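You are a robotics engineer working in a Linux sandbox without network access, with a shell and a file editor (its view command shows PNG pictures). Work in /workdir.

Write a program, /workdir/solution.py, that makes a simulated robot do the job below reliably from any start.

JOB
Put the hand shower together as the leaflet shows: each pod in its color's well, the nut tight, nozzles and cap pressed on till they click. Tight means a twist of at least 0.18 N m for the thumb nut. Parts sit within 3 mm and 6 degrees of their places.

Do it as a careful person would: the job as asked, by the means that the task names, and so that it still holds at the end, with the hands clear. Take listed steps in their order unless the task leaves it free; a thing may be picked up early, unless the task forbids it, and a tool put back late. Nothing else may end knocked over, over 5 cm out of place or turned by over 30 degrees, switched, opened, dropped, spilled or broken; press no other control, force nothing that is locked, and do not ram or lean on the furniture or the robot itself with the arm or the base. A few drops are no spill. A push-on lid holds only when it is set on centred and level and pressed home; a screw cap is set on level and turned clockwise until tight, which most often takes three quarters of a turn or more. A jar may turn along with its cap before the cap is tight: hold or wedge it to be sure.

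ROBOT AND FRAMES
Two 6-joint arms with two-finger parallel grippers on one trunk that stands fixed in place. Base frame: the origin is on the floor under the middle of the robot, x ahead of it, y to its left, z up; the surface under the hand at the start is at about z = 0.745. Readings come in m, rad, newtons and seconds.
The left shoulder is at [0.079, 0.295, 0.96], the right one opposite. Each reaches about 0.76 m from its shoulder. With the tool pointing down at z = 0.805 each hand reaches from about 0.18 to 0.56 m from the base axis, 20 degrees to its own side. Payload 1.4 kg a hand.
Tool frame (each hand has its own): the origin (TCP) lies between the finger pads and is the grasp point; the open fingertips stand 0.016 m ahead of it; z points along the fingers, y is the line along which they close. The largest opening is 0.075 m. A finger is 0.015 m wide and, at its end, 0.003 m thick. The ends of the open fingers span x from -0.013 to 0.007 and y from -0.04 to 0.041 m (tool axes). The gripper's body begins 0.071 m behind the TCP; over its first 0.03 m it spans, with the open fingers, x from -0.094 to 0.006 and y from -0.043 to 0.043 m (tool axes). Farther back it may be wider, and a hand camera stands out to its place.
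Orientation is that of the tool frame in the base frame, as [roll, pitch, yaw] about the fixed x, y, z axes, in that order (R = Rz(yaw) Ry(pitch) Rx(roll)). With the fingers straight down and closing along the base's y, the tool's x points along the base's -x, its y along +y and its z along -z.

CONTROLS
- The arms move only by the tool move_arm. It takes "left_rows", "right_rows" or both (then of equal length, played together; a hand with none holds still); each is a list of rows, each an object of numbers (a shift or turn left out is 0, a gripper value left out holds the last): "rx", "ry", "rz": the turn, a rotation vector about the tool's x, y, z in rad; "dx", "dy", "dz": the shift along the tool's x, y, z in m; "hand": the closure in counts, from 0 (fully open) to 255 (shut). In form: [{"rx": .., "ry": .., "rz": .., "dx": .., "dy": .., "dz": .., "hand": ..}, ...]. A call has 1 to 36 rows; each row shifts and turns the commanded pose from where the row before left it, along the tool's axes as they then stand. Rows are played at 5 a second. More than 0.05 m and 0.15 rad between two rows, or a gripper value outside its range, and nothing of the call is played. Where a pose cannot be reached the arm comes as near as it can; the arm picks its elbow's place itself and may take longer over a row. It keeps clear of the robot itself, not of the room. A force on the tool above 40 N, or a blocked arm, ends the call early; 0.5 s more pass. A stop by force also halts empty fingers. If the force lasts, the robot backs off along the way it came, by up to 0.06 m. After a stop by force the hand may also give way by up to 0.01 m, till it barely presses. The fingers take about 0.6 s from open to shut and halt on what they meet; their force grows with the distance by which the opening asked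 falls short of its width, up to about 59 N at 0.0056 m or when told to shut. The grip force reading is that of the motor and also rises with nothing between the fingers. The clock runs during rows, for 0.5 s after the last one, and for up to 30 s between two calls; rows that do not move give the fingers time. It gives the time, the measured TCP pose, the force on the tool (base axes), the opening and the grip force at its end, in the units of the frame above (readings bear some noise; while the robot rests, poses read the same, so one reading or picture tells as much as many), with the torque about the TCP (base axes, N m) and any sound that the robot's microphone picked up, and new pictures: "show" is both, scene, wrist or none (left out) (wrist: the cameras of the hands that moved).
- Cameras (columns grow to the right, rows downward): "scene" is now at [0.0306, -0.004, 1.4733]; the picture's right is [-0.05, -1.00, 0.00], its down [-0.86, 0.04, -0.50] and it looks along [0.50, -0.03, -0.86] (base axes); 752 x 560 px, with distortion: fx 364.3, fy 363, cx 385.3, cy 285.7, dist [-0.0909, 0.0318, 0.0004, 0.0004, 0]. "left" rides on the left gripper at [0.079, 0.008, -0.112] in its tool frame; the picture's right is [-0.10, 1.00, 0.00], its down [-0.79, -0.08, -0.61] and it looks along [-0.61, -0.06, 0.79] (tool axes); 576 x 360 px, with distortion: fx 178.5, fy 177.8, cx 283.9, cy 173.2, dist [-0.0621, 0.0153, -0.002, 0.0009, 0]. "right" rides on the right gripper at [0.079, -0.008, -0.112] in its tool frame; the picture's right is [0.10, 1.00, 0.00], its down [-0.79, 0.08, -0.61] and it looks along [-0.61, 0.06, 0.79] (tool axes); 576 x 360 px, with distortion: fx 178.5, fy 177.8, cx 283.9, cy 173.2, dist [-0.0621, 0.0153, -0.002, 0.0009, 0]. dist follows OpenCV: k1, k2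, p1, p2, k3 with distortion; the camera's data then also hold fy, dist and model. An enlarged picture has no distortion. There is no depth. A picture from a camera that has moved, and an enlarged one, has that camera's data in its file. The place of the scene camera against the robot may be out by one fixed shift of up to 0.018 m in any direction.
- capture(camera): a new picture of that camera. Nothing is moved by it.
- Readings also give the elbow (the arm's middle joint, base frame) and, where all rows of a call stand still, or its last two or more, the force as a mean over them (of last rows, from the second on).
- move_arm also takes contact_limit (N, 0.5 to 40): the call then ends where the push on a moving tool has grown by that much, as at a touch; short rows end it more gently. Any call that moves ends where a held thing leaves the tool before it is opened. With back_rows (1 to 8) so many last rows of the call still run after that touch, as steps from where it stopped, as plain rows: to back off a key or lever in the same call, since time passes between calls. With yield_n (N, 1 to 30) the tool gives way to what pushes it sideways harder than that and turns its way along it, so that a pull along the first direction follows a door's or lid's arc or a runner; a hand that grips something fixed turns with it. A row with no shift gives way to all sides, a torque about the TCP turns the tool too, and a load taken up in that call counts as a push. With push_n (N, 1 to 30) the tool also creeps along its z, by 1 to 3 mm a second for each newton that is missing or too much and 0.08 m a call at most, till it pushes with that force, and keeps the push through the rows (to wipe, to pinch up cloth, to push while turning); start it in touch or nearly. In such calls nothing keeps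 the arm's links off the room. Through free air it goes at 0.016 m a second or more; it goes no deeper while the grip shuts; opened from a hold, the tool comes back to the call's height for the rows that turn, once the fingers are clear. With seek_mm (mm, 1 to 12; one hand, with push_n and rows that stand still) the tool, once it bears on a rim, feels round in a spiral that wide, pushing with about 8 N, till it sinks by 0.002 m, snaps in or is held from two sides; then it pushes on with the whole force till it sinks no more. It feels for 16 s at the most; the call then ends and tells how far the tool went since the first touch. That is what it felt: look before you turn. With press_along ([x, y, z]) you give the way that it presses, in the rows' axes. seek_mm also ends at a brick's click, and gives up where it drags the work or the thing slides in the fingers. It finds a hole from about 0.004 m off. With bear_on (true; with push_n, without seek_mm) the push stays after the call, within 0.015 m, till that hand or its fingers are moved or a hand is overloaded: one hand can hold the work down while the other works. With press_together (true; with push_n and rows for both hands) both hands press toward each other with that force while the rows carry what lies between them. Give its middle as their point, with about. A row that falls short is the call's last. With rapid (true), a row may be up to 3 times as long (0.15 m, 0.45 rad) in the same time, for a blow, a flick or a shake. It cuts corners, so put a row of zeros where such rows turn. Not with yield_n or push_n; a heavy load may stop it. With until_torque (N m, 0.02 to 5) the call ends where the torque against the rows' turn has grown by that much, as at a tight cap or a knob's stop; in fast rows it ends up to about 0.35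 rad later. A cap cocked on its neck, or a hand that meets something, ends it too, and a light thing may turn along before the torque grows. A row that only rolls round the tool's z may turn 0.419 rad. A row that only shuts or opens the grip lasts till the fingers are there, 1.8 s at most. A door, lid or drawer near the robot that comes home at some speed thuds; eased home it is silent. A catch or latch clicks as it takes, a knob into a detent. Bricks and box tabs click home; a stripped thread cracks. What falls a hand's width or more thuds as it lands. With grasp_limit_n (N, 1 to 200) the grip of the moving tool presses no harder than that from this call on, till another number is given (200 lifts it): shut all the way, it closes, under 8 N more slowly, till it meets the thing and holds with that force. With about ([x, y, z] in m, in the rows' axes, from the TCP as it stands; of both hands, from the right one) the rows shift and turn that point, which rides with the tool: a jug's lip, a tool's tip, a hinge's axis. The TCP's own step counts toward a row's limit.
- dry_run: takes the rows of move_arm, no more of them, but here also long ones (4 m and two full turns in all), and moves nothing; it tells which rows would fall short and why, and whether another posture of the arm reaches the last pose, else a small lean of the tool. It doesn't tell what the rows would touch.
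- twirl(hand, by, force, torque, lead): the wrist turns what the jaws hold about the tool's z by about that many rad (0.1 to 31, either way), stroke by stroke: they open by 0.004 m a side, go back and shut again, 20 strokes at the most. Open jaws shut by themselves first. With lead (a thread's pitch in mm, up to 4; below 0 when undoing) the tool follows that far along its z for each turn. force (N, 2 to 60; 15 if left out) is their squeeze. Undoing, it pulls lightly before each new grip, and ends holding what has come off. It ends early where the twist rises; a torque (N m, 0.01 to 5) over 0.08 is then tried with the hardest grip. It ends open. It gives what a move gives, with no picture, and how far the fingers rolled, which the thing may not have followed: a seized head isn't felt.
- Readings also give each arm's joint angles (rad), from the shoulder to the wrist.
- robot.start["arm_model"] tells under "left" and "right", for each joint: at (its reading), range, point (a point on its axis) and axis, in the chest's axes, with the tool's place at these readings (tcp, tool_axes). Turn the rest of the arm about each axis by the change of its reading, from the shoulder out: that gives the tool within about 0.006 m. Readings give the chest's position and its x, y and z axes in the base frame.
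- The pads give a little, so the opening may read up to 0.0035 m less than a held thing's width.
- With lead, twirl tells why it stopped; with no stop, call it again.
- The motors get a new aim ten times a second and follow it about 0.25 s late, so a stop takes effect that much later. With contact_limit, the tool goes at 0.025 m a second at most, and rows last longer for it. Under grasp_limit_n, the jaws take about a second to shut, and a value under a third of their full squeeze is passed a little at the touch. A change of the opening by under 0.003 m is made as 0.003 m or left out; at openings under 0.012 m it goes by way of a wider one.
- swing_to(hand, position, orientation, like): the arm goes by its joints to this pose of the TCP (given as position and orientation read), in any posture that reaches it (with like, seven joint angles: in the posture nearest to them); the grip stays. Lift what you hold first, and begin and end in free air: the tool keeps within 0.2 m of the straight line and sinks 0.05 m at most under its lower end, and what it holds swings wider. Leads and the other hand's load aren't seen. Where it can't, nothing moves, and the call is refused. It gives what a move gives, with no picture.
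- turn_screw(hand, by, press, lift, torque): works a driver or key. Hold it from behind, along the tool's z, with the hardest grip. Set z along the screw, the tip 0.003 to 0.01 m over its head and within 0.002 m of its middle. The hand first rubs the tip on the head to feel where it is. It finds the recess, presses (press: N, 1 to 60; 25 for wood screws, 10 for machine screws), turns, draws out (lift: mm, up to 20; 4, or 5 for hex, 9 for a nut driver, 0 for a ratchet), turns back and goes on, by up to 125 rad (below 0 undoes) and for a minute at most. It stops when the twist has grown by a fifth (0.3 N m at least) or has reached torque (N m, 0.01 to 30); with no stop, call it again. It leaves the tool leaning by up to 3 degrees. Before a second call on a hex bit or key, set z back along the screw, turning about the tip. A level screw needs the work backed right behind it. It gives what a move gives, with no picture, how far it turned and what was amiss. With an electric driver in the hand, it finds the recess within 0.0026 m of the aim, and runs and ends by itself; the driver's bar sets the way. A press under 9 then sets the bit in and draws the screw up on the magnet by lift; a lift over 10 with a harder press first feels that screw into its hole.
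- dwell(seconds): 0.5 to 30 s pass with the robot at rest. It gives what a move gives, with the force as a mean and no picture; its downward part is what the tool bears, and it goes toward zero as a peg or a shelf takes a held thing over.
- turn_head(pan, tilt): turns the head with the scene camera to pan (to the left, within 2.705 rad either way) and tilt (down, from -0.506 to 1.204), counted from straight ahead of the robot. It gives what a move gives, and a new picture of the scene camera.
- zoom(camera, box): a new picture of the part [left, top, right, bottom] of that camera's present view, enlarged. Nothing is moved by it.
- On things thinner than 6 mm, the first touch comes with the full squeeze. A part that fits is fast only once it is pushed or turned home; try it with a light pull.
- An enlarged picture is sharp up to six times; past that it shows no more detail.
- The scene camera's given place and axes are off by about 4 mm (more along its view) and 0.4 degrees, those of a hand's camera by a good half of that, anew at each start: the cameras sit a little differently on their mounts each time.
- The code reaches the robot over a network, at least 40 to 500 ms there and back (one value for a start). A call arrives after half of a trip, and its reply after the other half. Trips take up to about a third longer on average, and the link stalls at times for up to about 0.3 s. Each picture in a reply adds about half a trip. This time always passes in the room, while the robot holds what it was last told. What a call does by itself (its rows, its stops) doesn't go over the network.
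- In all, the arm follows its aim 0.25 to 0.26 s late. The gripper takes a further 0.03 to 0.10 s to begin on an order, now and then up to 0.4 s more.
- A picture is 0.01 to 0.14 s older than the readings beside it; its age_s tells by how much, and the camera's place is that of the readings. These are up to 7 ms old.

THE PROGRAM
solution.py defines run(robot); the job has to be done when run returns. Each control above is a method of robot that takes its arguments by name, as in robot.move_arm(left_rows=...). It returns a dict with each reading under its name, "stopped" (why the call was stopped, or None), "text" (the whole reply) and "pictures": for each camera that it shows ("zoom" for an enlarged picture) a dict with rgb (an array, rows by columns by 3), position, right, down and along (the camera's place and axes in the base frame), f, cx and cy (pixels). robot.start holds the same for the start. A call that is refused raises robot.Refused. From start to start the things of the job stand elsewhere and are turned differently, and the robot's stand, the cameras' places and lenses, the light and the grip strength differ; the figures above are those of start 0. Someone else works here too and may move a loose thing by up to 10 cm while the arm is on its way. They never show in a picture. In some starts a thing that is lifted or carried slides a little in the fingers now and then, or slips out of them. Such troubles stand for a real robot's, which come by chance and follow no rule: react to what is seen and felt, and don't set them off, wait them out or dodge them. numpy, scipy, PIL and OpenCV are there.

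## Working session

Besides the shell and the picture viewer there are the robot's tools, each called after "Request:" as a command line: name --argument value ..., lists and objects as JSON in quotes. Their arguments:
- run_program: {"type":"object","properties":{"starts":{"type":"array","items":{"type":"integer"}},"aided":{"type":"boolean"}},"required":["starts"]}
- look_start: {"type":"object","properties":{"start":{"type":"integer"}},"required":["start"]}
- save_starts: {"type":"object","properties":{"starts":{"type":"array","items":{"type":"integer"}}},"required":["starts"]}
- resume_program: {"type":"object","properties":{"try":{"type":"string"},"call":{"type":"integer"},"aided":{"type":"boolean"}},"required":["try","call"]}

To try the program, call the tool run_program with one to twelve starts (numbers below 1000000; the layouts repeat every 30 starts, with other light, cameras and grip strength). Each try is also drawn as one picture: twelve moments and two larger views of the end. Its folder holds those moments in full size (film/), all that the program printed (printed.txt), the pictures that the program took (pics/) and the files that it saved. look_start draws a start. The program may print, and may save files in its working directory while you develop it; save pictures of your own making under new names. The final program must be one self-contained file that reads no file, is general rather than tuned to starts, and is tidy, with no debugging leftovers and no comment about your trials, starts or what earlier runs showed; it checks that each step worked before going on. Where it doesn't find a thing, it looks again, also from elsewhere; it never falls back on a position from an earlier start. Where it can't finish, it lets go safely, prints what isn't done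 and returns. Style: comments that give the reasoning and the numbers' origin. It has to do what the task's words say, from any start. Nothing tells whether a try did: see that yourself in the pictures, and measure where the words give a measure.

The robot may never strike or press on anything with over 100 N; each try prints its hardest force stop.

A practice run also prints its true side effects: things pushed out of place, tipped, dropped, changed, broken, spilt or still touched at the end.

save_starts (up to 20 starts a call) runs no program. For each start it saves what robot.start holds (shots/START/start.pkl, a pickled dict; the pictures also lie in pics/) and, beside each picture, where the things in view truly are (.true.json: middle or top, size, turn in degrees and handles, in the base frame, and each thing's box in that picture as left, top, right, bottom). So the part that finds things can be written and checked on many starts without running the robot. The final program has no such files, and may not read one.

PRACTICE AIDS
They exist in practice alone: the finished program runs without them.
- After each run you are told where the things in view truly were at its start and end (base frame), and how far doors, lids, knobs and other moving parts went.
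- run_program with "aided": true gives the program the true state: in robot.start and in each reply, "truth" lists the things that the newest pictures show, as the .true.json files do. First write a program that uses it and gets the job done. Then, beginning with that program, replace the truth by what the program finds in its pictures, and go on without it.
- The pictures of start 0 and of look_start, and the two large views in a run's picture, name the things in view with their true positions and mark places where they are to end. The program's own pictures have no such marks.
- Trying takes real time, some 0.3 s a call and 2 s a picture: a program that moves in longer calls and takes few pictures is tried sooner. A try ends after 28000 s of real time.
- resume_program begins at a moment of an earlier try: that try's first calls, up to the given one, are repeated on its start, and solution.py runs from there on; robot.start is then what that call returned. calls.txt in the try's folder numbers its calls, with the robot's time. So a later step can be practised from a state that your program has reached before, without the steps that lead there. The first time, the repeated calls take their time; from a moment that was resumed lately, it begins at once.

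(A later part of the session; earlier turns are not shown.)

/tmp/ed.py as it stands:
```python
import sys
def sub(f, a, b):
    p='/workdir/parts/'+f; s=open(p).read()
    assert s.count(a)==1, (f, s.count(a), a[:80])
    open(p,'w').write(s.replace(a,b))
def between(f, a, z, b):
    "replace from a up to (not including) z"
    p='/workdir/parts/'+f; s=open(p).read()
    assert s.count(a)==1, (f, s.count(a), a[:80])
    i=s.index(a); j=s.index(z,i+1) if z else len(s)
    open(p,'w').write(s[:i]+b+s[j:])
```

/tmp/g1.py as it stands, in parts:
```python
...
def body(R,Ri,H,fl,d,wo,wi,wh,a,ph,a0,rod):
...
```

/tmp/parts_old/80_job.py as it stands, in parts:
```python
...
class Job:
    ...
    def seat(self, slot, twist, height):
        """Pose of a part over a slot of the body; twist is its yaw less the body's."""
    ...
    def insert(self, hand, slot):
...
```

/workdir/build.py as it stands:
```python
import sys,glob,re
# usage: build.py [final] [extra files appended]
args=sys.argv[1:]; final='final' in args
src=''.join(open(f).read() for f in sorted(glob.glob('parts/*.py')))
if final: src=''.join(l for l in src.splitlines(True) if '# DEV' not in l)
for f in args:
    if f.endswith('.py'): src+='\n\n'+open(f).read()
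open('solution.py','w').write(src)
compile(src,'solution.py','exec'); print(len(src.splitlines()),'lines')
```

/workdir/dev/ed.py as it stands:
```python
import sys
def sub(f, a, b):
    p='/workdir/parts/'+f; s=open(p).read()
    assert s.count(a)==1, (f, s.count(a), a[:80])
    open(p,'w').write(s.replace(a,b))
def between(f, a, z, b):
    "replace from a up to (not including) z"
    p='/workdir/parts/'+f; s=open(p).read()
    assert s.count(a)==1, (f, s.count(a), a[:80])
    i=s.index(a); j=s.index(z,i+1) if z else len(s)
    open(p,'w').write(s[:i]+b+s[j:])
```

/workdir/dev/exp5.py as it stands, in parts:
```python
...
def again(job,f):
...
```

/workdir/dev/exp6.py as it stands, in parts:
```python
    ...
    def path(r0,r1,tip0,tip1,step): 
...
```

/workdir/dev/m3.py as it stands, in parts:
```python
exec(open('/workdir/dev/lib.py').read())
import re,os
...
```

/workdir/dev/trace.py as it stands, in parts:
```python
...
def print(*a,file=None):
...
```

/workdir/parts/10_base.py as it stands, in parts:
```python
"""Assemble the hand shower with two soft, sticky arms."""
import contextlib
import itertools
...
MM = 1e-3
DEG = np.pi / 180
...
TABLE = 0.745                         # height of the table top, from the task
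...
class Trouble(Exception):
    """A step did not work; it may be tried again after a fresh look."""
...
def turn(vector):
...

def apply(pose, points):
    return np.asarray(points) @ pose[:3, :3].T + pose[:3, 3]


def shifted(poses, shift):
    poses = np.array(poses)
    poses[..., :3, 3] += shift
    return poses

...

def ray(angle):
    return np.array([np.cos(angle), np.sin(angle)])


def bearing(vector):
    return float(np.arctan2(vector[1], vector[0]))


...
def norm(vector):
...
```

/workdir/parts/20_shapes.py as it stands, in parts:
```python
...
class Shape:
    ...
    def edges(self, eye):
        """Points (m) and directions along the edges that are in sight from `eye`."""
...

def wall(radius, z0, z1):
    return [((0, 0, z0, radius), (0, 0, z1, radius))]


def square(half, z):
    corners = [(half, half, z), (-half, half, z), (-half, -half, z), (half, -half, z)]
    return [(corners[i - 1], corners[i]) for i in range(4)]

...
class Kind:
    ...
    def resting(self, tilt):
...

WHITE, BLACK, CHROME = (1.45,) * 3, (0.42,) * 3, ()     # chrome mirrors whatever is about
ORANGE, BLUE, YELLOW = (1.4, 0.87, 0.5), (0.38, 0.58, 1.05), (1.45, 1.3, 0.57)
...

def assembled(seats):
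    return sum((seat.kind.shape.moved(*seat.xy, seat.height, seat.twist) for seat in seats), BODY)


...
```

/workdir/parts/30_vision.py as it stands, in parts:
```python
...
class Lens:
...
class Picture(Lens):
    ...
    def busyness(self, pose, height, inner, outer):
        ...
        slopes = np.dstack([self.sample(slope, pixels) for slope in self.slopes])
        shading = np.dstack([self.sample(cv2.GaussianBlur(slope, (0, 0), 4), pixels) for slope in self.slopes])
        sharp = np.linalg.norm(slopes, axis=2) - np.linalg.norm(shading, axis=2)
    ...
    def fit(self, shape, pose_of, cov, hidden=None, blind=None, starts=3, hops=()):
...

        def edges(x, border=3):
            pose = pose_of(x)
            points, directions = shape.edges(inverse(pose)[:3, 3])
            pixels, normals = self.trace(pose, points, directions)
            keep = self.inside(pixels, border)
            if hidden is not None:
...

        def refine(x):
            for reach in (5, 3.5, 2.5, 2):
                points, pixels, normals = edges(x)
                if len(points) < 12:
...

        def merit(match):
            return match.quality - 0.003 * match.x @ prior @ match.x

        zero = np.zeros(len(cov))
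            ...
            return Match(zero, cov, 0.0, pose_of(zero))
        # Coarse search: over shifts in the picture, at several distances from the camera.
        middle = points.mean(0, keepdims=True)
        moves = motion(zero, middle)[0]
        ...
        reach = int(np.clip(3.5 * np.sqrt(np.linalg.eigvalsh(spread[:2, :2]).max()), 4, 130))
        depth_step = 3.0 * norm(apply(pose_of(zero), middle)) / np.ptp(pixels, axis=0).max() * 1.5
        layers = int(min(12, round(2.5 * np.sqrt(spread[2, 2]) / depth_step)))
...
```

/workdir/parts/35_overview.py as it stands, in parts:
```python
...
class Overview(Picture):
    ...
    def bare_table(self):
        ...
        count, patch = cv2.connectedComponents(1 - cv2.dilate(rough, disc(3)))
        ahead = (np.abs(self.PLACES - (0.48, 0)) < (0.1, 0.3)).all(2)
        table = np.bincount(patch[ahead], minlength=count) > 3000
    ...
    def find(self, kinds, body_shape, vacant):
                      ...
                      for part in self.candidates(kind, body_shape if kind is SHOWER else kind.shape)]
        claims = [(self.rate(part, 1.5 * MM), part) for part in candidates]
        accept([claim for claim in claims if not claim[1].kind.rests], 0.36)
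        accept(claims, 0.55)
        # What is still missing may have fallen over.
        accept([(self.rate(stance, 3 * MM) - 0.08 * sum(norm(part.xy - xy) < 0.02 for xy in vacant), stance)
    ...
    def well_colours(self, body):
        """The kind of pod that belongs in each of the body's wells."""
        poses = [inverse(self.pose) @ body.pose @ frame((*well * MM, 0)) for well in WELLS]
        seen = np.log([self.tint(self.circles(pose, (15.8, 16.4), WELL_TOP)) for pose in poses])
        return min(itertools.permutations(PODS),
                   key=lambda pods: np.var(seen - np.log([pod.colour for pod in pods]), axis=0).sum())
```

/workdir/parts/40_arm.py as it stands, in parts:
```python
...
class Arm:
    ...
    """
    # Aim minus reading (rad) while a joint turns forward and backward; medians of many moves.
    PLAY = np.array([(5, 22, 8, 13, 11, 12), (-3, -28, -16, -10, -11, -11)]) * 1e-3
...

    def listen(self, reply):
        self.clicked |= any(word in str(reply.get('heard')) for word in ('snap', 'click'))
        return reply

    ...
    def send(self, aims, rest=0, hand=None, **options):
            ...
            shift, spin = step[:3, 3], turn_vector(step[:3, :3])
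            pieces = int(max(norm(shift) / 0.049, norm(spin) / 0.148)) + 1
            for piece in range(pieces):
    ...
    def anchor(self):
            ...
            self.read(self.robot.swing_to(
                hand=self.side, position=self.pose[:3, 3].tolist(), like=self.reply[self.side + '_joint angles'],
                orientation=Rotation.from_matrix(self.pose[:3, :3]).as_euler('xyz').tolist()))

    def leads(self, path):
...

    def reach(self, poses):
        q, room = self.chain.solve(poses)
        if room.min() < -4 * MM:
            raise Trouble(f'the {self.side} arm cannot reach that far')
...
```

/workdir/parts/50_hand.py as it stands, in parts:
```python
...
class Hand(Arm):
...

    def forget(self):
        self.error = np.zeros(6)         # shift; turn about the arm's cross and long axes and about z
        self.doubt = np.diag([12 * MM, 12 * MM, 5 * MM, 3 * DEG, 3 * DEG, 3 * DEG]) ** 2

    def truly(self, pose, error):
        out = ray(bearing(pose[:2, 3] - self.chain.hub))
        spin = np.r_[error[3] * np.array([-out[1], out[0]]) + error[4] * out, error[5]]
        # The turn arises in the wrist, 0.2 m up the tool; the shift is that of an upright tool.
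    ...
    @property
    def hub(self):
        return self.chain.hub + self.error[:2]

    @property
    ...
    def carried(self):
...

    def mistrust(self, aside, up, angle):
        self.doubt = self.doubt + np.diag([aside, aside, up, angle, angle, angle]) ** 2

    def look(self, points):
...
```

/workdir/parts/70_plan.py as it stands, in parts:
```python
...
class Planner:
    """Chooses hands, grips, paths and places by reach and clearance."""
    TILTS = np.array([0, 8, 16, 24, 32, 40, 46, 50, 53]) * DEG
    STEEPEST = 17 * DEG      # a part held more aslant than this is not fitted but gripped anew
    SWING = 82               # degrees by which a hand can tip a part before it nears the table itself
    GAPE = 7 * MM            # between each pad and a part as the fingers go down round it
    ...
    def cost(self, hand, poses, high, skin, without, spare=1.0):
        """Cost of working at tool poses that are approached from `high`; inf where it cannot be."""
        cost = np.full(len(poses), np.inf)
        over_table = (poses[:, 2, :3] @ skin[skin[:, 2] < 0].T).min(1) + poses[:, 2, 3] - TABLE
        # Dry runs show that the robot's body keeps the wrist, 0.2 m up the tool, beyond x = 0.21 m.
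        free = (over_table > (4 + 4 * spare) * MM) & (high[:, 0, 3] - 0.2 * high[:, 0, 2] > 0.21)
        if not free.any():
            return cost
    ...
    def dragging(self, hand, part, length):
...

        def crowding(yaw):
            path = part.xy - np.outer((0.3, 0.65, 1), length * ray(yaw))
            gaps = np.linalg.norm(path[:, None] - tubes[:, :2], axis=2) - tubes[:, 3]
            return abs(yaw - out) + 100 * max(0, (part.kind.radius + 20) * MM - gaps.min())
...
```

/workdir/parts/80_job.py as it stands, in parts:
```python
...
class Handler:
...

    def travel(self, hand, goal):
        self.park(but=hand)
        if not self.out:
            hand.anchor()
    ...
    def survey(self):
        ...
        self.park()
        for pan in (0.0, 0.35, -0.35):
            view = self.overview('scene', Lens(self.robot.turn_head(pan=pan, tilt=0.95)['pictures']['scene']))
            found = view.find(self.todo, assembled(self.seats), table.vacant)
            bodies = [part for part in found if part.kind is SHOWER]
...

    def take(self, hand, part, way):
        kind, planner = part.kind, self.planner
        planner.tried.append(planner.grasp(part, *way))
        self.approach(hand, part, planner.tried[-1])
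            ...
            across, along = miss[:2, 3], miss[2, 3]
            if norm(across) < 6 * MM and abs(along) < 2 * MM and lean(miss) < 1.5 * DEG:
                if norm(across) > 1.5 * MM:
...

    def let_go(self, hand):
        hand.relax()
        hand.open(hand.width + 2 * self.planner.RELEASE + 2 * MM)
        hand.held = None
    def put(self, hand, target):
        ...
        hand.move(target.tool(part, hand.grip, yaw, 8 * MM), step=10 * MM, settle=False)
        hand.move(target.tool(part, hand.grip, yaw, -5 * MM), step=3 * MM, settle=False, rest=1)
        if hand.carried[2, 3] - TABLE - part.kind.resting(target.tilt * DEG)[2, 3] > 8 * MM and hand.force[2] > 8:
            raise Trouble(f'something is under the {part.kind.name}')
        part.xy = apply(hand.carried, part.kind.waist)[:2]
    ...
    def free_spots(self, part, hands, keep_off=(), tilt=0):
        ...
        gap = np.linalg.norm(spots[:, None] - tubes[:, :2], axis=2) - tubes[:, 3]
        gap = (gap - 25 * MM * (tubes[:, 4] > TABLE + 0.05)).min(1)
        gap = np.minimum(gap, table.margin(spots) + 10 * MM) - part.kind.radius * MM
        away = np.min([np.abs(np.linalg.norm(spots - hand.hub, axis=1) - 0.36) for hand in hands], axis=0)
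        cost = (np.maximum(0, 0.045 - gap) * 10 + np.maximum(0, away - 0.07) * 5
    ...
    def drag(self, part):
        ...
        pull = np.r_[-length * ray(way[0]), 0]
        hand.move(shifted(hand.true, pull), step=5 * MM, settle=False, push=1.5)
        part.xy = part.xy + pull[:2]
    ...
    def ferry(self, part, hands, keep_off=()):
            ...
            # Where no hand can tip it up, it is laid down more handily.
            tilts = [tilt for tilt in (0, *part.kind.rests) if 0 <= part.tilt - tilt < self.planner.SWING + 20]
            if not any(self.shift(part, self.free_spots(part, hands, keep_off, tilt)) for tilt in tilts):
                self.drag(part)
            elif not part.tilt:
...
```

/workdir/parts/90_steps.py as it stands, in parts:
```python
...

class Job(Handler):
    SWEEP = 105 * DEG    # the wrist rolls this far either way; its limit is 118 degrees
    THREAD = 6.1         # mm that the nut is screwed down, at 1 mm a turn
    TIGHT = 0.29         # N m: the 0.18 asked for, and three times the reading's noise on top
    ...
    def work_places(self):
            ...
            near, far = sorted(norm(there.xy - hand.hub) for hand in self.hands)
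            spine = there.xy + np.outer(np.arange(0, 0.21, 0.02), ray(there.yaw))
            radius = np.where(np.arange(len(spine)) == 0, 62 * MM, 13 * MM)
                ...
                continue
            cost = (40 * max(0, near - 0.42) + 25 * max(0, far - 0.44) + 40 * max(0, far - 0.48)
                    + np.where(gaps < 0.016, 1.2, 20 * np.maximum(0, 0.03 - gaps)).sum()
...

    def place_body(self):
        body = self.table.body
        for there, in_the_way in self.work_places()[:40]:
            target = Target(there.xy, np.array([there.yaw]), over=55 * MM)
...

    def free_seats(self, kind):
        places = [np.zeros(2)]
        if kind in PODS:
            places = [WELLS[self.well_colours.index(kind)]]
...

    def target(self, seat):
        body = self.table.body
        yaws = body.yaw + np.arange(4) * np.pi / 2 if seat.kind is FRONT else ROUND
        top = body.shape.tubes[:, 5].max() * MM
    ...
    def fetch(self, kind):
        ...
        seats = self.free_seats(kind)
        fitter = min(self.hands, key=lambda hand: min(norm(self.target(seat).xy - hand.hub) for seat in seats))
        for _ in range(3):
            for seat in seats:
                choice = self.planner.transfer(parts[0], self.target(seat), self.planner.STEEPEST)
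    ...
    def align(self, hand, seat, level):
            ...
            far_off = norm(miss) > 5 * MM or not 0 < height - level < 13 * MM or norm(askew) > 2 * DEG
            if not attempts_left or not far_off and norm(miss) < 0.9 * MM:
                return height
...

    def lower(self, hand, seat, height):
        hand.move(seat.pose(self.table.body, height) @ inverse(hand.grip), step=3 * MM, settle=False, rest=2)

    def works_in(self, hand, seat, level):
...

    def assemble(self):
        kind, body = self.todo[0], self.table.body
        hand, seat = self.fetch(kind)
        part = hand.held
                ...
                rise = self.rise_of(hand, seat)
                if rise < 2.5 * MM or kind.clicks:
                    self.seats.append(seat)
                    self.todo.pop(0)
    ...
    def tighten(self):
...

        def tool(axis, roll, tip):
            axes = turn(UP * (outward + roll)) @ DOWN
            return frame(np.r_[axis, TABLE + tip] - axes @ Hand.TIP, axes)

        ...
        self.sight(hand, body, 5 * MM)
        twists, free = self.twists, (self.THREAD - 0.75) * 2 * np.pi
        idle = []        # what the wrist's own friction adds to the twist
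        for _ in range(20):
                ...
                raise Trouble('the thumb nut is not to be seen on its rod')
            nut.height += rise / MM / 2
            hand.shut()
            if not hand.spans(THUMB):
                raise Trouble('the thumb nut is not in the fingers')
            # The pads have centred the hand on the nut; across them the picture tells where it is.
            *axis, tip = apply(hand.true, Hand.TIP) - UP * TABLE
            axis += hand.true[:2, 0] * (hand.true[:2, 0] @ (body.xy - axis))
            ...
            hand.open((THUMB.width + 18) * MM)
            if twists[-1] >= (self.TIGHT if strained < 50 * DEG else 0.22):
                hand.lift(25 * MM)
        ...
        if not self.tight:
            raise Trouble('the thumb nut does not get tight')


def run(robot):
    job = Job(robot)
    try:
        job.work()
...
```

View /workdir/v/a.png

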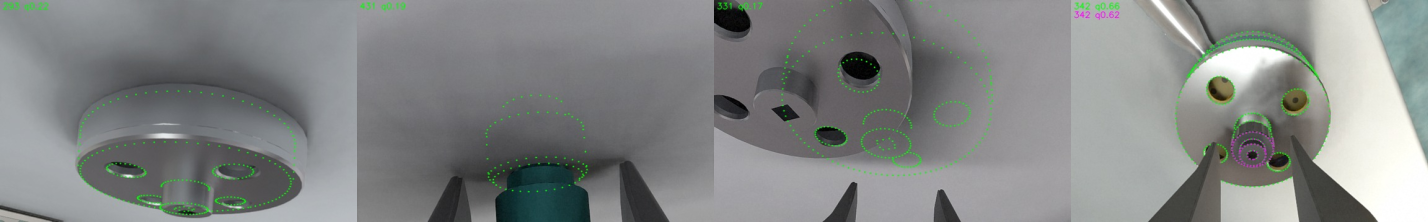

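```bash
cd /workdir && n=$(grep -n "clicks_home" runs/041_start207/log.txt | sed -n 2p | cut -d: -f1); sed -n "$n,+90p" runs/041_start207/log.txt | grep -v "measure\|feel" | cut -c1-170 | head -42; cat > dev/m5.py <<'E'
import glob,re,numpy as np
R=[]
for d in sorted(glob.glob('/workdir/runs/041_start*')+glob.glob('/workdir/runs/034_start*')+glob.glob('/workdir/runs/036_start*')):
    tilt=None;prev=None
    for l in open(d+'/log.txt'):
        m=re.search(r' take \w+ (.*?)@.*\(([-\d.e]+),([-\d.e]+),',l)
        if m: tilt=float(m[3])*57.3;nm=m[1]
        if ' shut ' in l: tilt=None
        t=re.search(r'tcp\[(.*?)\]',l)
        if t:
            p=np.array(t[1].split(),float)
            if ' inch ' in l and tilt is not None and abs(tilt)>30:
                w=np.array(re.search(r'inch \[(.*?)\]',l)[1].split(),float);R.append((d[-12:],nm,round(tilt),w,(p-prev).round(1)))
            prev=p
for r in R: print(*r)
E
python3 dev/m5.py | grep -v "^s/036\|^034" 
```

```text
452   967   clicks_home right nozzle
453   972    move to [316.6  -3.6  87.1] tcp[317.6  -4.0  89.3] foot[320.2  -3.0  64.3] lean 0.0 F[ 0.0 -0.3  0.5] Mz -0.05 w 20.0
454   972    gauge [-3.4 -1.1] h 64.1 tcp[318.0  -4.4  89.4] foot[320.7  -3.3  64.1] lean 0.1 F[ 0.0 -0.3  0.5] Mz -0.05 w 20.0
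455   977    inch [-0.6  1.8] tcp[316.0  -5.1  90.2] foot[318.4  -4.1  64.9] lean 0.7 F[-1.5  0.1 -1.1] Mz 0.01 w 20.0
456   977    gauge [-0.6 -0.1] h 64.7 tcp[315.8  -5.3  90.2] foot[318.1  -4.3  64.7] lean 0.8 F[-1.5  0.1 -1.1] Mz 0.01 w 20.0
457   982    inch [4.1 4.8] tcp[317.4  -2.5  90.1] foot[319.9  -1.2  64.7] lean 0.6 F[0.7 1.1 0.2] Mz 0.00 w 20.0
458   982    gauge [-2.5 -2.8] h 64.4 tcp[317.6  -3.1  89.8] foot[320.2  -1.9  64.4] lean 0.5 F[0.7 1.1 0.2] Mz 0.00 w 20.0
459   986    dip 0.01543 [-3.5  0.1 25.3] tcp[313.0  -5.7  76.3] foot[314.9  -5.1  50.8] lean 2.3 F[-1.5 -1.8  3.0] Mz 0.00 w 20.8
460   986    gauge [2.0 1.3] h 52.1 tcp[313.5  -6.0  76.7] foot[315.1  -5.7  52.1] lean 2.0 F[-1.5 -1.8  3.0] Mz 0.00 w 20.8
461   992    stir [2.0 1.3] [-3.1 -0.1 24.4] 0.006 tcp[314.1  -5.6  76.8] foot[315.7  -5.3  52.2] lean 2.0 F[-1.8 -1.9  2.7] Mz 0.01 w 20.8
462   992    gauge [2.6 1.2] h 52.9 tcp[313.9  -6.1  76.7] foot[315.0  -5.9  52.9] lean 2.1 F[-1.8 -1.9  2.7] Mz 0.01 w 20.8
463  1000    stir [2.6 1.2] [-2.6 -0.1 23.7] 0.01 tcp[314.5  -5.4  76.6] foot[315.6  -5.2  52.8] lean 2.0 F[-1.3 -2.1  2.5] Mz 0.01 w 20.8
464  1000    gauge [2.8 0.9] h 53.5 tcp[314.4  -5.9  76.7] foot[315.2  -5.8  53.5] lean 2.2 F[-1.3 -2.1  2.5] Mz 0.01 w 20.8
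465  1000    gauge [2.9 0.8] h 53.6 tcp[314.6  -5.7  76.6] foot[315.2  -5.6  53.6] lean 2.3 F[-1.3 -2.1  2.5] Mz 0.01 w 20.8
466  1005   move to [314.6  -5.7  89.0] tcp[314.9  -5.6  90.6] foot[315.5  -5.5  67.6] lean 2.4 F[-0.3  0.5  0.2] Mz -0.03 w 20.8
467  1005   clicks_home right nozzle
468  1009    move to [318.1  -3.8  85.0] tcp[318.9  -4.4  82.6] foot[320.1  -4.0  59.7] lean 0.5 F[ 0.0  0.4 -1.7] Mz -0.04 w 20.8
469  1009    gauge [-2.1 -1.1] h 60.1 tcp[318.5  -4.7  83.0] foot[319.7  -4.3  60.1] lean 0.7 F[ 0.0  0.4 -1.7] Mz -0.04 w 20.8
470  1013    dip 0.01106 [-2.0 -0.1 22.9] tcp[316.6  -5.5  76.0] foot[317.5  -5.4  53.0] lean 1.6 F[-1.4 -1.5  3.6] Mz -0.01 w 20.8
471  1013    gauge [-0.1 -0.1] h 54.0 tcp[316.9  -5.8  76.9] foot[317.8  -5.7  54.0] lean 1.7 F[-1.4 -1.5  3.6] Mz -0.01 w 20.8
472  1016    press 8 tcp[317.9  -5.7  75.0] foot[318.9  -5.7  52.1] lean 1.7 F[-0.3 -0.2  8.4] Mz -0.02 w 20.8
473  1018    press 14 tcp[317.7  -5.8  71.9] foot[318.7  -5.8  49.0] lean 1.8 F[-0.5  1.1 14.6] Mz 0.01 w 20.8
474  1020    press 19 tcp[317.6  -5.7  70.2] foot[318.6  -5.8  47.3] lean 1.9 F[-2.1 -0.1 21.2] Mz -0.05 w 20.8
475  1022    press 23 tcp[317.0  -6.4  69.2] foot[317.9  -6.5  46.3] lean 2.0 F[-1.0  0.9 25.7] Mz -0.01 w 20.8
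476  1022    gauge [-0.0 -0.0] h 50.2 tcp[317.0  -6.7  72.9] foot[317.7  -6.6  50.2] lean 1.8 F[-1.0  0.9 25.7] Mz -0.01 w 20.8
477  1026   move to [317.0  -6.7  88.7] tcp[317.5  -6.5  80.0] foot[318.3  -6.4  57.3] lean 1.8 F[ 0.7 -0.7 -3.3] Mz -0.01 w 20.8
478  1026   clicks_home right nozzle
479  1031    move to [319.6  -4.7  84.7] tcp[319.5  -7.1  76.0] foot[320.7  -7.0  53.3] lean 1.0 F[-0.6 -0.9 -4.0] Mz -0.01 w 20.8
480  1031    gauge [-0.2  0.6] h 51.0 tcp[318.9  -7.5  73.9] foot[320.2  -7.3  51.0] lean 0.9 F[-0.6 -0.9 -4.0] Mz -0.01 w 20.8
481  1036    move to [321.2  -3.3  88.9] tcp[321.0  -3.9  88.5] foot[322.2  -3.4  65.6] lean 0.5 F[1.1 0.3 0.0] Mz 0.00 w 20.8
482  1036    gauge [-3.2  2.1] h 69.5 tcp[321.5  -5.1  92.5] foot[322.3  -4.7  69.5] lean 1.5 F[1.1 0.3 0.0] Mz 0.00 w 20.8
483  1039    move to [320.0   0.4  88.9] tcp[320.6  -0.8  88.2] foot[321.8  -0.5  65.3] lean 0.6 F[ 1.2 -0.4 -0.3] Mz 0.04 w 20.8
484  1039    gauge [-3.6 -4.0] h 64.9 tcp[321.0  -1.1  87.8] foot[322.1  -0.8  64.9] lean 0.8 F[ 1.2 -0.4 -0.3] Mz 0.04 w 20.8
485  1044    inch [-0.6 -1.0] tcp[318.5  -3.3  88.4] foot[319.4  -3.4  65.5] lean 1.6 F[-0.2 -0.1 -0.1] Mz 0.00 w 20.8
486  1044    gauge [-1.4 -1.1] h 65.3 tcp[318.7  -3.7  88.3] foot[319.6  -3.7  65.3] lean 1.7 F[-0.2 -0.1 -0.1] Mz 0.00 w 20.8
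487  1050    inch [2.9 3.4] tcp[320.0  -2.7  88.2] foot[321.0  -2.6  65.1] lean 1.4 F[-0.3 -0.7 -0.4] Mz 0.01 w 20.8
488  1050    gauge [-2.7 -2.1] h 64.7 tcp[319.9  -3.1  87.8] foot[320.9  -3.0  64.7] lean 1.5 F[-0.3 -0.7 -0.4] Mz 0.01 w 20.8
489  1055    inch [1.6 2.6] tcp[319.8  -2.3  88.0] foot[320.7  -2.1  64.9] lean 1.5 F[ 0.8  0.6 -0.4] Mz 0.00 w 20.8
490  1055    gauge [-2.3 -2.6] h 65.1 tcp[319.6  -2.5  88.1] foot[320.6  -2.4  65.1] lean 1.5 F[ 0.8  0.6 -0.4] Mz 0.00 w 20.8
491  1060    inch [2.4 2.2] tcp[320.3  -2.0  88.3] foot[321.3  -1.8  65.2] lean 1.3 F[ 0.9  0.6 -0.2] Mz 0.00 w 20.8
492  1060    gauge [-2.8 -2.9] h 65.4 tcp[320.1  -2.3  88.2] foot[321.0  -2.1  65.4] lean 1.2 F[ 0.9  0.6 -0.2] Mz 0.00 w 20.8
493  1064    dip 0.01638 [-1.9 -0.1 22.8] tcp[317.2  -5.1  75.5] foot[317.7  -5.5  52.6] lean 3.1 F[-1.7 -1.8  3.5] Mz 0.01 w 20.8
/036_start32 orange pod -37 [3.1 4.9] [8.  2.9 2.2]
/036_start32 cap 50 [ 0.  -2.3] [-1.4 -2.8 -0.2]
/036_start32 cap 50 [2.5 1.9] [ 1.5  2.5 -1.2]
/036_start32 cap 50 [1.5 0.6] [1.3 0.6 0. ]
/036_start34 orange pod -40 [-0.6  1.9] [-1.5 -0.2  0.4]
/036_start34 thumb nut -40 [ 1.4 -1. ] [ 0.5 -1.1  1.3]
/036_start34 thumb nut -40 [ 1.4 -1.5] [ 2.5 -0.4  2.7]
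/036_start34 nozzle -37 [ 1.3 -1.3] [ 0.9 -0.7  1.9]
/036_start34 nozzle -37 [ 1.3 -2. ] [ 0.4 -2.   1.8]
/036_start34 cap 40 [-3.1  1.8] [-2.4 -0.6 -1.1]
041_start193 nozzle 40 [ 3.9 -2.5] [ 7.4 -4.2 12.6]
041_start193 nozzle 40 [ 2.1 -1.8] [ 7.1 -3.4 19.3]
041_start193 nozzle 40 [-2.  -0.3] [-1.2 -0.6 -0.9]
041_start195 body 32 [-0.3 -4. ] [-1.3 -2.4 -1.1]
041_start196 black pod 32 [ 0.8 -1.5] [ 2.9 -1.1  2. ]
041_start196 black pod 32 [-3.9  0. ] [-8.3  3.  -5.9]
041_start196 black pod 32 [ 3.4 -1.9] [ 3.9 -1.7  3.5]
041_start199 nozzle 40 [-0.9 -1.8] [-2.9 -2.7 -1.4]
041_start205 spreader plate 32 [2.2 0.6] [0.  1.7 0. ]
041_start205 spreader plate 32 [-1.1 -0.7] [-4.  -1.8 -2.4]
041_start205 spreader plate 32 [2.4 0.2] [ 1.2 -0.4  1.5]
041_start207 face plate 40 [-1.1  1.2] [-1.3 -0.3 -1. ]
041_start209 body 32 [-0.7 -1.9] [ 0.7 -1.   3.4]
041_start209 white pod 53 [-1.8 -0. ] [-1.5 -1.  -1.7]
```

```bash
cd /workdir && sed -n 1,60p parts/30_vision.py; python3 build.py final; awk '{l=length($0); if(l>100)a++; if(l>105)b++; if(l>110)c++} END{print a,b,c}' solution.py; python3 -m pyflakes solution.py 2>&1 | head; python3 -m pycodestyle --max-line-length=110 solution.py 2>&1 | head
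```

```text
# ---------------------------------------------------------------- fitting shapes to pictures

@dataclass
class Match:
    """Result of a fit: the unknowns, their covariance, and the share of edges that were found."""
    x: np.ndarray
    cov: np.ndarray
    quality: float
    pose: np.ndarray     # of the shape, in the camera's frame


class Lens:
    """A camera's place (as given) and its projection."""

    def __init__(self, data):
        axes = np.c_[data['right'], data['down'], data['along']]
        self.pose = frame(data['position'], Rotation.from_matrix(axes).as_matrix())
        self.focal = np.array([data['f'], data.get('fy', data['f'])])
        self.centre = np.array([data['cx'], data['cy']])
        self.bend = np.array(data.get('dist', np.zeros(5)))[:2]
        self.size = np.array(data['rgb'].shape[1::-1])

    def project(self, points):
        """Pixels of points given in the camera's frame."""
        flat = points[..., :2] / np.maximum(points[..., 2:], 0.01)
        spread = np.minimum((flat * flat).sum(-1, keepdims=True), 4)
        return self.centre + flat * self.focal * (1 + spread * (self.bend[0] + self.bend[1] * spread))

    def inside(self, pixels, border=3):
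        return ((pixels > border) & (pixels < self.size - 1 - border)).all(-1)

    def box(self, points):
        """Zoom box round points (camera frame): the picture's shape, six times at the most."""
        pixels = self.project(points)
        low, high = pixels.min(0), pixels.max(0)
        size = self.size * np.clip(((high - low) / self.size).max(), 1 / 6, 0.98)
        corner = np.clip((low + high - size) / 2, 0, self.size - size)
        return [float(value) for value in (*corner, *(corner + size))]


class Picture(Lens):
    """A picture with its edge maps."""

    def __init__(self, data):
        super().__init__(data)
        self.rgb = np.asarray(data['rgb'], np.float32)
        smooth = cv2.GaussianBlur(self.rgb, (0, 0), 1.0)
        self.slopes = [cv2.Sobel(smooth, cv2.CV_32F, 1 - axis, axis, scale=1 / 8) for axis in (0, 1)]
        xx, yy, xy = ((self.slopes[a] * self.slopes[b]).sum(2) for a, b in ((0, 0), (1, 1), (0, 1)))
        # Most pixels show flat surfaces, so the typical slope measures the grain.
        self.faint = max(1.5, 2.2 * float(np.sqrt(np.percentile(xx + yy, 40))))
        # Edge direction as a doubled angle; its length saturates at 1 for clear edges.
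        self.grain = np.dstack([xx - yy, 2 * xy]) / (xx + yy + (1.5 * self.faint) ** 2)[..., None]

    @staticmethod
    def sample(image, pixels):
        pixels = pixels.astype(np.float32).reshape(len(pixels), -1, 2)
        return cv2.remap(image, pixels[..., 0], pixels[..., 1], cv2.INTER_LINEAR,
                         borderMode=cv2.BORDER_REPLICATE)
2063 lines
65 20 5
python3.13: No module named pyflakes
python3.13: No module named pycodestyle
```

```bash
cd /workdir && python3 - <<'E'
import sys,os
sys.path.insert(0,'/workdir/dev')
from ed import *
B,S,V,O,A,H,T,P,J,X=sorted(os.listdir('parts'))
sub(B,'''"""Assemble the hand shower with two soft, sticky arms."""
''','''"""Assemble the hand shower as its leaflet shows.

The head's camera finds the parts, and the body is set where the hands can work on it upright.
Then, in the leaflet's order, each part is gripped, lined up over its seat and lowered or pressed
home, and the nut is screwed tight. The arms are soft and their readings are some millimetres off,
so before every grip and every fit the hand's camera measures the parts, by fitting their edges to
an enlarged picture. After any trouble the hands are cleared, the table is looked over again and
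the step is begun anew.

Lengths are in m and angles in rad unless a comment says otherwise; poses are 4 x 4 matrices.
"""
''')
sub(B,'''def ray(angle):
''','''def ray(angle):
    """The unit vector in the plane at this angle from x."""
''')
sub(B,'''def bearing(vector):
''','''def bearing(vector):
    """A vector's angle from x, seen from above."""
''')
sub(B,'''def shifted(poses, shift):
''','''def shifted(poses, shift):
    """One pose or several, shifted along their parent's axes."""
''')
sub(B,'''def apply(pose, points):
''','''def apply(pose, points):
    """Points that are given in a pose's frame, in the frame of its parent."""
''')

# shapes
sub(S,'''def wall(radius, z0, z1):
''','''def wall(radius, z0, z1):
    """The rod that gives an upright cylinder its two outlines."""
''')
sub(S,'''def square(half, z):
''','''def square(half, z):
    """The four lines of a level square round the axis."""
''')
sub(S,'''def assembled(seats):
''','''def assembled(seats):
    """The shape of the body with the parts in these seats."""
''')
sub(S,'''WHITE, BLACK, CHROME =''','''# Colours as the head's camera sees them; the seats follow from stacking the parts' sizes.
WHITE, BLACK, CHROME =''')

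# vision
sub(V,'''    def inside(self, pixels, border=3):
''','''    def inside(self, pixels, border=3):
        """Which pixels lie in the picture, clear of its border."""
''')
sub(V,'''    def sample(image, pixels):
''','''    def sample(image, pixels):
        """An image's values at pixels, interpolated; one row for each pixel or list of pixels."""
''')
sub(V,'''        def edges(x, border=3):
            pose = pose_of(x)''','''        def edges(x):
            """The edge points in sight, with their pixels and normals."""
            pose = pose_of(x)''')
sub(V,'keep = self.inside(pixels, border)','keep = self.inside(pixels)')
sub(V,'''        def refine(x):
''','''        def refine(x):
            """Robust Gauss-Newton steps toward the nearest edges, in ever narrower bands (px)."""
''')
sub(V,'''        def merit(match):
''','''        def merit(match):
            """The prior only breaks near ties: three standard deviations cost 3 % of the edges."""
''')
sub(V,'''        # Coarse search: over shifts in the picture, at several distances from the camera.
''','''        # Coarse search: over shifts in the picture, at several distances from the camera. These are
        # so close together that the shape's size changes by 4.5 px from one to the next.
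''')
sub(V,"depth_step = 3.0 * norm(apply(pose_of(zero), middle)) / np.ptp(pixels, axis=0).max() * 1.5","depth_step = 4.5 * norm(apply(pose_of(zero), middle)) / np.ptp(pixels, axis=0).max()")
sub(V,"        shading = np.dstack([self.sample(cv2.GaussianBlur(slope, (0, 0), 4), pixels) for slope in self.slopes])",
"""        # Soft shading keeps its slope under a blur, while a sharp edge loses it.
        shading = np.dstack([self.sample(cv2.GaussianBlur(slope, (0, 0), 4), pixels)
                             for slope in self.slopes])""")

# overview
sub(O,'''        claims = [(self.rate(part, 1.5 * MM), part) for part in candidates]
''','''        claims = [(self.rate(part, 1.5 * MM), part) for part in candidates]
        # A true fit finds over a third of its edges. A small part has to show more of them to pass
        # as upright at once, since its outline is much the same when it has fallen over.
''')
sub(O,'''        ahead = (np.abs(self.PLACES''','''        # Of the table's pieces between the parts each covers 30 cm^2 or more; no part is that smooth.
        ahead = (np.abs(self.PLACES''')
sub(O,'''        """The kind of pod that belongs in each of the body's wells."""
''','''        """The kind of pod that belongs in each of the body's wells, by the colours of their rims."""
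''')
sub(O,'''        return min(itertools.permutations(PODS),
''','''        # The light tints all three alike, so the right order is off by the same factor in each.
        return min(itertools.permutations(PODS),
''')

# arm
sub(A,"# Aim minus reading (rad) while a joint turns forward and backward; medians of many moves.","# Aim minus reading (rad), measured while a joint turns forward and backward.")
sub(A,'''    def listen(self, reply):
''','''    def listen(self, reply):
        """Note a click, which may be heard in any reply."""
''')
sub(A,'''            pieces = int(max(norm(shift) / 0.049''','''            # A row may be 0.05 m and 0.15 rad long.
            pieces = int(max(norm(shift) / 0.049''')
sub(A,'''                hand=self.side, position=self.pose[:3, 3].tolist(), like=self.reply[self.side + '_joint angles'],
                orientation=Rotation.from_matrix(self.pose[:3, :3]).as_euler('xyz').tolist()))''','''                hand=self.side, position=self.pose[:3, 3].tolist(),
                orientation=Rotation.from_matrix(self.pose[:3, :3]).as_euler('xyz').tolist(),
                like=self.reply[self.side + '_joint angles']))''')
sub(A,'''    def reach(self, poses):
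''','''    def reach(self, poses):
        """Joint angles for poses; a shortfall within the arm's own inexactness is let pass."""
''')

# hand
sub(H,'''    def forget(self):
''','''    def forget(self):
        """Know no more of the errors than the task tells: up to 18 mm, and 2 to 6 degrees."""
''')
sub(H,'''    def truly(self, pose, error):
''','''    def truly(self, pose, error):
        """The true pose for one that is read."""
''')
sub(H,'''    def hub(self):
''','''    def hub(self):
        """Where the arm's first axis stands, in the frame in which the parts' places are kept."""
''')
sub(H,'''    def mistrust(self, aside, up, angle):
''','''    def mistrust(self, aside, up, angle):
        """Widen the doubt about this hand's errors."""
''')

# plan
sub(P,'''        """Cost of working at tool poses that are approached from `high`; inf where it cannot be."""
''','''        """Cost of working at tool poses that are approached from `high`; inf where it cannot be.

        `spare` scales the margins. A cost of 1 is a gap 4 mm short of a comfortable one, or a
        lean of 8 degrees; a rolled wrist and joints near their limits count less.
        """
''')
sub(P,"# Dry runs show that the robot's body keeps the wrist, 0.2 m up the tool, beyond x = 0.21 m.","# The robot's own body keeps the wrist, 0.2 m up the tool, beyond x = 0.21 m.")
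sub(P,'''    TILTS = np.array([0, 8, 16, 24, 32, 40, 46, 50, 53]) * DEG
    STEEPEST = 17 * DEG      # a part held more aslant than this is not fitted but gripped anew
''','''    # A leaning hand reaches farther; beyond 53 degrees its camera would meet the table.
    TILTS = np.array([0, 8, 16, 24, 32, 40, 46, 50, 53]) * DEG
    STEEPEST = 17 * DEG      # a part held more aslant than this is not fitted but gripped anew
''')
sub(P,'''        def crowding(yaw):
''','''        def crowding(yaw):
            """A way costs more the less it leads straight in, and far more within 20 mm of a thing."""
''')

# job
sub(J,'''    def travel(self, hand, goal):
''','''    def travel(self, hand, goal):
        """Take a hand to a true pose, over everything, once the other one is out of the way."""
''')
sub(J,'''        for pan in (0.0, 0.35, -0.35):
            view = self.overview('scene', Lens(self.robot.turn_head(pan=pan, tilt=0.95)['pictures']['scene']))
''','''        # At this tilt the head sees all that the arms reach; a pan shifts its viewpoint a little.
        for pan in (0.0, 0.35, -0.35):
            lens = Lens(self.robot.turn_head(pan=pan, tilt=0.95)['pictures']['scene'])
            view = self.overview('scene', lens)
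''')
sub(J,'''    def take(self, hand, part, way):
''','''    def take(self, hand, part, way):
        """Centre the open fingers round a part by sight, grip it, lift it and check the hold."""
''')
sub(J,'''            if norm(across) < 6 * MM and abs(along)''','''            # The wrist alone can make up for 6 mm; beyond that the hand comes down anew.
            if norm(across) < 6 * MM and abs(along)''')
sub(J,'''    def let_go(self, hand):
''','''    def let_go(self, hand):
        """Open the fingers just clear of the part; the pads spring back by 2 mm."""
''')
sub(J,'''        hand.move(target.tool(part, hand.grip, yaw, -5 * MM), step=3 * MM, settle=False, rest=1)
        if hand.carried[2, 3] - TABLE - part.kind.resting(target.tilt * DEG)[2, 3] > 8 * MM and hand.force[2] > 8:
''','''        # The height is known to a few millimetres; the soft arm takes up the rest with a few newtons.
        hand.move(target.tool(part, hand.grip, yaw, -5 * MM), step=3 * MM, settle=False, rest=1)
        height = hand.carried[2, 3] - TABLE - part.kind.resting(target.tilt * DEG)[2, 3]
        if height > 8 * MM and hand.force[2] > 8:
''')
sub(J,'''        gap = (gap - 25 * MM * (tubes''','''        # Beside a tall thing the hand's wider upper part needs room, too.
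        gap = (gap - 25 * MM * (tubes''')
sub(J,'''        away = np.min([np.abs(''','''        # Upright grips are easiest 0.36 m from the hub; the fingers need 18 mm round a part.
        away = np.min([np.abs(''')
sub(J,'''        hand.move(shifted(hand.true, pull), step''','''        # A light push keeps the fingers on the part without adding much to the table's friction.
        hand.move(shifted(hand.true, pull), step''')
sub(J,'''            tilts = [tilt for tilt in (0, *part.kind.rests) if 0 <= part.tilt - tilt < self.planner.SWING + 20]
''','''            tilts = [tilt for tilt in (0, *part.kind.rests)
                     if 0 <= part.tilt - tilt < self.planner.SWING + 20]
''')

# steps
sub(X,'''class Job(Handler):
''','''class Job(Handler):
    """The leaflet's steps, each checked before the next one begins."""
''')
sub(X,'''            spine = there.xy + np.outer(''','''            # The head and the 0.2 m long handle, as circles.
            spine = there.xy + np.outer(''')
sub(X,'''            cost = (40 * max(0, near - 0.42)''','''            # A cost of about 1 is one more trip: to clear a part away, or to hand one on because
            # the farther hand does not reach the body.
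            cost = (40 * max(0, near - 0.42)''')
sub(X,'''    def place_body(self):
''','''    def place_body(self):
        """Clear the best place to which a hand can lift the body, and set it there."""
''')
sub(X,'''    def free_seats(self, kind):
''','''    def free_seats(self, kind):
        """The seats that a part of this kind may go into."""
''')
sub(X,'''    def target(self, seat):
''','''    def target(self, seat):
        """A seat as a target for the planner; the part arrives well above all that is fitted."""
''')
sub(X,'''        fitter = min(self.hands, key=lambda hand: min(norm(self.target(seat).xy - hand.hub) for seat in seats))
''','''        fitter = min(self.hands,
                     key=lambda hand: min(norm(self.target(seat).xy - hand.hub) for seat in seats))
''')
sub(X,'''            if not attempts_left or not far_off''','''            # The parts have about a millimetre of play in their seats.
            if not attempts_left or not far_off''')
sub(X,'''    def lower(self, hand, seat, height):
''','''    def lower(self, hand, seat, height):
        """Lower the held part slowly along its seat's axis, toward a height above the table."""
''')
sub(X,'''    def assemble(self):
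''','''    def assemble(self):
        """Fit the part that is next. If it stands proud when let go, it is gripped and fitted again."""
''')
sub(X,'''                if rise < 2.5 * MM or kind.clicks:
''','''                # The task allows 3 mm. What has clicked is fast, and a pull would lift the shower.
                if rise < 2.5 * MM or kind.clicks:
                    if kind.clicks:
                        print(f'The {kind.name} is home:', 'it clicked.' if hand.clicked else 'it is seen to be.')
''')
sub(X,'''        def tool(axis, roll, tip):
''','''        def tool(axis, roll, tip):
            """The upright tool over an axis (x, y), with its fingertips at the height `tip`."""
''')
sub(X,'''        twists, free = self.twists, (self.THREAD - 0.75) * 2 * np.pi
''','''        # The thread runs free at least until the last three quarters of a turn.
        twists, free = self.twists, (self.THREAD - 0.75) * 2 * np.pi
''')
sub(X,'''            nut.height += rise / MM / 2
''','''            nut.height += rise / MM / 2
            # The pads have only 7 mm of the nut's grip, and the sticking arm may stop above it.
            short = apply(hand.true, Hand.TIP)[2] - TABLE - (nut.height + 5) * MM
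            if short > 3 * MM:
                hand.dip(short - 1 * MM, Hand.TIP)
''')
sub(X,'''            if twists[-1] >= (self.TIGHT if''','''            # Where the body has begun to turn along, a smaller margin over 0.18 N m has to do.
            if twists[-1] >= (self.TIGHT if''')
sub(X,'''            raise Trouble('the thumb nut does not get tight')
''','''            raise Trouble('the thumb nut does not get tight')
        print(f'The thumb nut is tight: {twists[-1]:.2f} N m.')
''')
sub(X,'''def run(robot):
''','''def run(robot):
    """Do the job; if it cannot be finished, put down what is held and tell what is left."""
''')
E
python3 build.py final; awk 'length($0)>108{print FILENAME": "FNR": "length($0)": "$0}' parts/*.py; sed -n '/def tighten/,/^def run/p' parts/90_steps.py
```

```text
2142 lines
parts/50_hand.py: 279: 109:         screens = self.screens(picture, with_held=False, scenery=Part(SHOWER, body.xy, body.yaw, shape=rest))
parts/70_plan.py: 152: 110:                                       np.array([0, 20, 40, 52, 60, 66]) * DEG, (-90 * DEG, 90 * DEG), (0, 1)))
parts/90_steps.py: 197: 109:         hand.move(seat.pose(self.table.body, height) @ inverse(hand.grip), step=3 * MM, settle=False, rest=2)
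parts/90_steps.py: 282: 114:                         print(f'The {kind.name} is home:', 'it clicked.' if hand.clicked else 'it is seen to be.')
parts/90_steps.py: 362: 152:                 say('  roll %.0f twist %.2f h %.1f turned %.2f' % (roll / DEG, twists[-1], nut.height, self.turned / 2 / np.pi), handstate(hand))  # DEV
    def tighten(self):
        """Screw the nut down stroke by stroke, regripping it, until the twist is enough."""
        body, nut = self.table.body, self.seats[-1]
        hand = min(self.hands, key=lambda hand: norm(body.xy - hand.hub))
        outward = bearing(body.xy - hand.hub)

        def tool(axis, roll, tip):
            """The upright tool over an axis (x, y), with its fingertips at the height `tip`."""
            axes = turn(UP * (outward + roll)) @ DOWN
            return frame(np.r_[axis, TABLE + tip] - axes @ Hand.TIP, axes)

        def arc(axis, end, tips, step):
            """A path from the present roll to `end`, in rows of `step` (rad)."""
            start = wrap(bearing(-hand.true[:2, 0]) - outward)
            rows = np.linspace((start, tips[0]), (end, tips[1]), int(abs(end - start) / step) + 2)
            return hand.reach(hand.asked([tool(axis, *row) for row in rows[1:]]))

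        self.travel(hand, tool(body.xy, self.SWEEP, (nut.height + 30) * MM))
        if not hand.calibrated:
            hand.calibrate()
        hand.open((THUMB.width + 18) * MM)
        self.sight(hand, body, 5 * MM)
        # The thread runs free at least until the last three quarters of a turn.
        twists, free = self.twists, (self.THREAD - 0.75) * 2 * np.pi
        idle = []        # what the wrist's own friction adds to the twist
        for _ in range(20):
            # The fingertips stay well above the face plate's hub, which is as wide as the nut.
            tip = (nut.height + 5) * MM
            hand.follow(np.vstack([
                arc(body.xy, self.SWEEP, (tip + 4 * MM, tip + 12 * MM), 0.14),
                hand.reach(hand.asked([tool(body.xy, self.SWEEP, tip + up * MM) for up in (8, 4, 1, 0)]))]))
            rise = self.rise_of(hand, nut)
            if np.isinf(rise):
                raise Trouble('the thumb nut is not to be seen on its rod')
            nut.height += rise / MM / 2
            # The pads have only 7 mm of the nut's grip, and the sticking arm may stop above it.
            short = apply(hand.true, Hand.TIP)[2] - TABLE - (nut.height + 5) * MM
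            if short > 3 * MM:
                hand.dip(short - 1 * MM, Hand.TIP)
            hand.shut()
            if not hand.spans(THUMB):
                raise Trouble('the thumb nut is not in the fingers')
            # The pads have centred the hand on the nut; across them the picture tells where it is.
            *axis, tip = apply(hand.true, Hand.TIP) - UP * TABLE
            axis += hand.true[:2, 0] * (hand.true[:2, 0] @ (body.xy - axis))
            roll, strained = self.SWEEP, 0.0
            while roll > -self.SWEEP and strained < 50 * DEG and twists[-1] < self.TIGHT:
                # The twist rises over some 35 degrees, and then the body would turn along.
                rising = max(twists[-2:]) > 0.08
                step = 6 * DEG if rising else max(25 * DEG, free - self.turned)
                strained += step * rising
                end, fast = max(roll - step, -self.SWEEP), step > 25 * DEG
                try:
                    # Pushing down holds the body on the table.
                    hand.follow(arc(axis, end, (tip, tip), 0.13 if fast else 0.07), settle=False, rest=1,
                                push=7 + 10 * strained, **{'until_torque': 0.22} if fast else {})
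                    twists.append(hand.twist - np.median(idle or [0.05]))
                except Stopped:
                    end = wrap(bearing(-hand.true[:2, 0]) - outward)
                    twists.append(0.1)
                if fast and twists[-1] < 0.08:
                    idle.append(hand.twist)
                self.turned += roll - end
                nut.height = max(THUMB.seat, nut.height - (roll - end) / (2 * np.pi))
                roll = end
                say('  roll %.0f twist %.2f h %.1f turned %.2f' % (roll / DEG, twists[-1], nut.height, self.turned / 2 / np.pi), handstate(hand))  # DEV
            hand.relax()
            hand.open((THUMB.width + 18) * MM)
            # Where the body has begun to turn along, a smaller margin over 0.18 N m has to do.
            if twists[-1] >= (self.TIGHT if strained < 50 * DEG else 0.22):
                hand.lift(25 * MM)
                nut.height = THUMB.seat
                # A nut that has jammed on its way down twists as hard as a tight one.
                self.tight = self.rise_of(hand, nut) < 2.5 * MM or self.turned > free
                break
        if not self.tight:
            raise Trouble('the thumb nut does not get tight')
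        print(f'The thumb nut is tight: {twists[-1]:.2f} N m.')


def run(robot):
```

```bash
cd /workdir && python3 - <<'E'
import sys,os
sys.path.insert(0,'/workdir/dev')
from ed import *
B,S,V,O,A,H,T,P,J,X=sorted(os.listdir('parts'))
sub(O,"# Of the table's pieces between the parts each covers 30 cm^2 or more; no part is that smooth.","# A patch with 30 cm^2 or more right ahead is table; the parts' smooth tops are smaller.")
sub(H,"""        screens = self.screens(picture, with_held=False, scenery=Part(SHOWER, body.xy, body.yaw, shape=rest))
""","""        scenery = Part(SHOWER, body.xy, body.yaw, shape=rest)
        screens = self.screens(picture, with_held=False, scenery=scenery)
""")
sub(P,"""                                      np.array([0, 20, 40, 52, 60, 66]) * DEG, (-90 * DEG, 90 * DEG), (0, 1)))
""","""                                      np.array([0, 20, 40, 52, 60, 66]) * DEG,
                                      (-90 * DEG, 90 * DEG), (False, True)))
""")
sub(X,"""        hand.move(seat.pose(self.table.body, height) @ inverse(hand.grip), step=3 * MM, settle=False, rest=2)
""","""        goal = seat.pose(self.table.body, height) @ inverse(hand.grip)
        hand.move(goal, step=3 * MM, settle=False, rest=2)
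""")
sub(X,"""                        print(f'The {kind.name} is home:', 'it clicked.' if hand.clicked else 'it is seen to be.')
""","""                        print(f'The {kind.name}', 'has clicked.' if hand.clicked else 'is seen to be home.')
""")
sub(X,"# The pads have only 7 mm of the nut's grip, and the sticking arm may stop above it.","# The pads overlap the nut's rim by only 7 mm, and the sticking arm may stop too high.")
E
python3 build.py final; python3 - <<'E'
import ast,re,collections
src=open('/workdir/solution.py').read();L=src.splitlines()
print(max(map(len,L)))
for i,l in enumerate(L):
    if re.match(r'(def |class |@dataclass|# -----)',l):
        k=0
        while L[i-1-k]=='' : k+=1
        prev=L[i-1-k]
        want=0 if prev.startswith('@') else 1 if prev.startswith('# -----') else 2
        if k!=want: print('blank',i+1,k,l[:50])
    if l!=l.rstrip(): print('trail',i+1)
t=ast.parse(src);names=collections.Counter(re.findall(r'[A-Za-z_]\w*',src))
for n in ast.walk(t):
    if isinstance(n,(ast.FunctionDef,ast.ClassDef)) and names[n.name]<2: print('unused',n.name)
    if isinstance(n,ast.Name) and isinstance(n.ctx,ast.Store) and names[n.id]<2: print('unused',n.id)
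    if isinstance(n,ast.FunctionDef):
        used={m.id for m in ast.walk(n) if isinstance(m,ast.Name) and isinstance(m.ctx,ast.Load)}
        for a in n.args.args:
            if a.arg not in used and a.arg!='self': print('arg',n.name,a.arg)
        for m in ast.walk(n):
            if isinstance(m,ast.Name) and isinstance(m.ctx,ast.Store) and m.id not in used and m.id!='_': print('local',n.name,m.id)
print([n.name for n in ast.walk(t) if isinstance(n,ast.FunctionDef) and not ast.get_docstring(n) and n.name!='__init__' and len(n.body)>3])
print([l.strip() for l in L if re.search(r'\b(runs?|trial|tries|start \d|debug|DEV|say\(|open\()',l)])
E
```

```text
2145 lines
108
blank 781 4 # ------------------------------------------------
unused __add__
['moved', 'read', 'work', 'search']
["# The body's x axis runs along its handle.", '"""The yaw at which most of the picture\'s edges run along a part\'s."""', '"""Come down to a pose, aiming off by the `misses` of earlier tries, and add this one\'s.', 'def open(self, opening):', 'self.open(self.WIDEST)', 'hand.open(part.kind.width * MM + 2 * self.planner.GAPE)', 'hand.open(hand.width + 2 * self.planner.RELEASE + 2 * MM)', 'hand.open(0)', 'hand.open((THUMB.width + 18) * MM)', '# The thread runs free at least until the last three quarters of a turn.', 'hand.open((THUMB.width + 18) * MM)', 'def run(robot):']
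```

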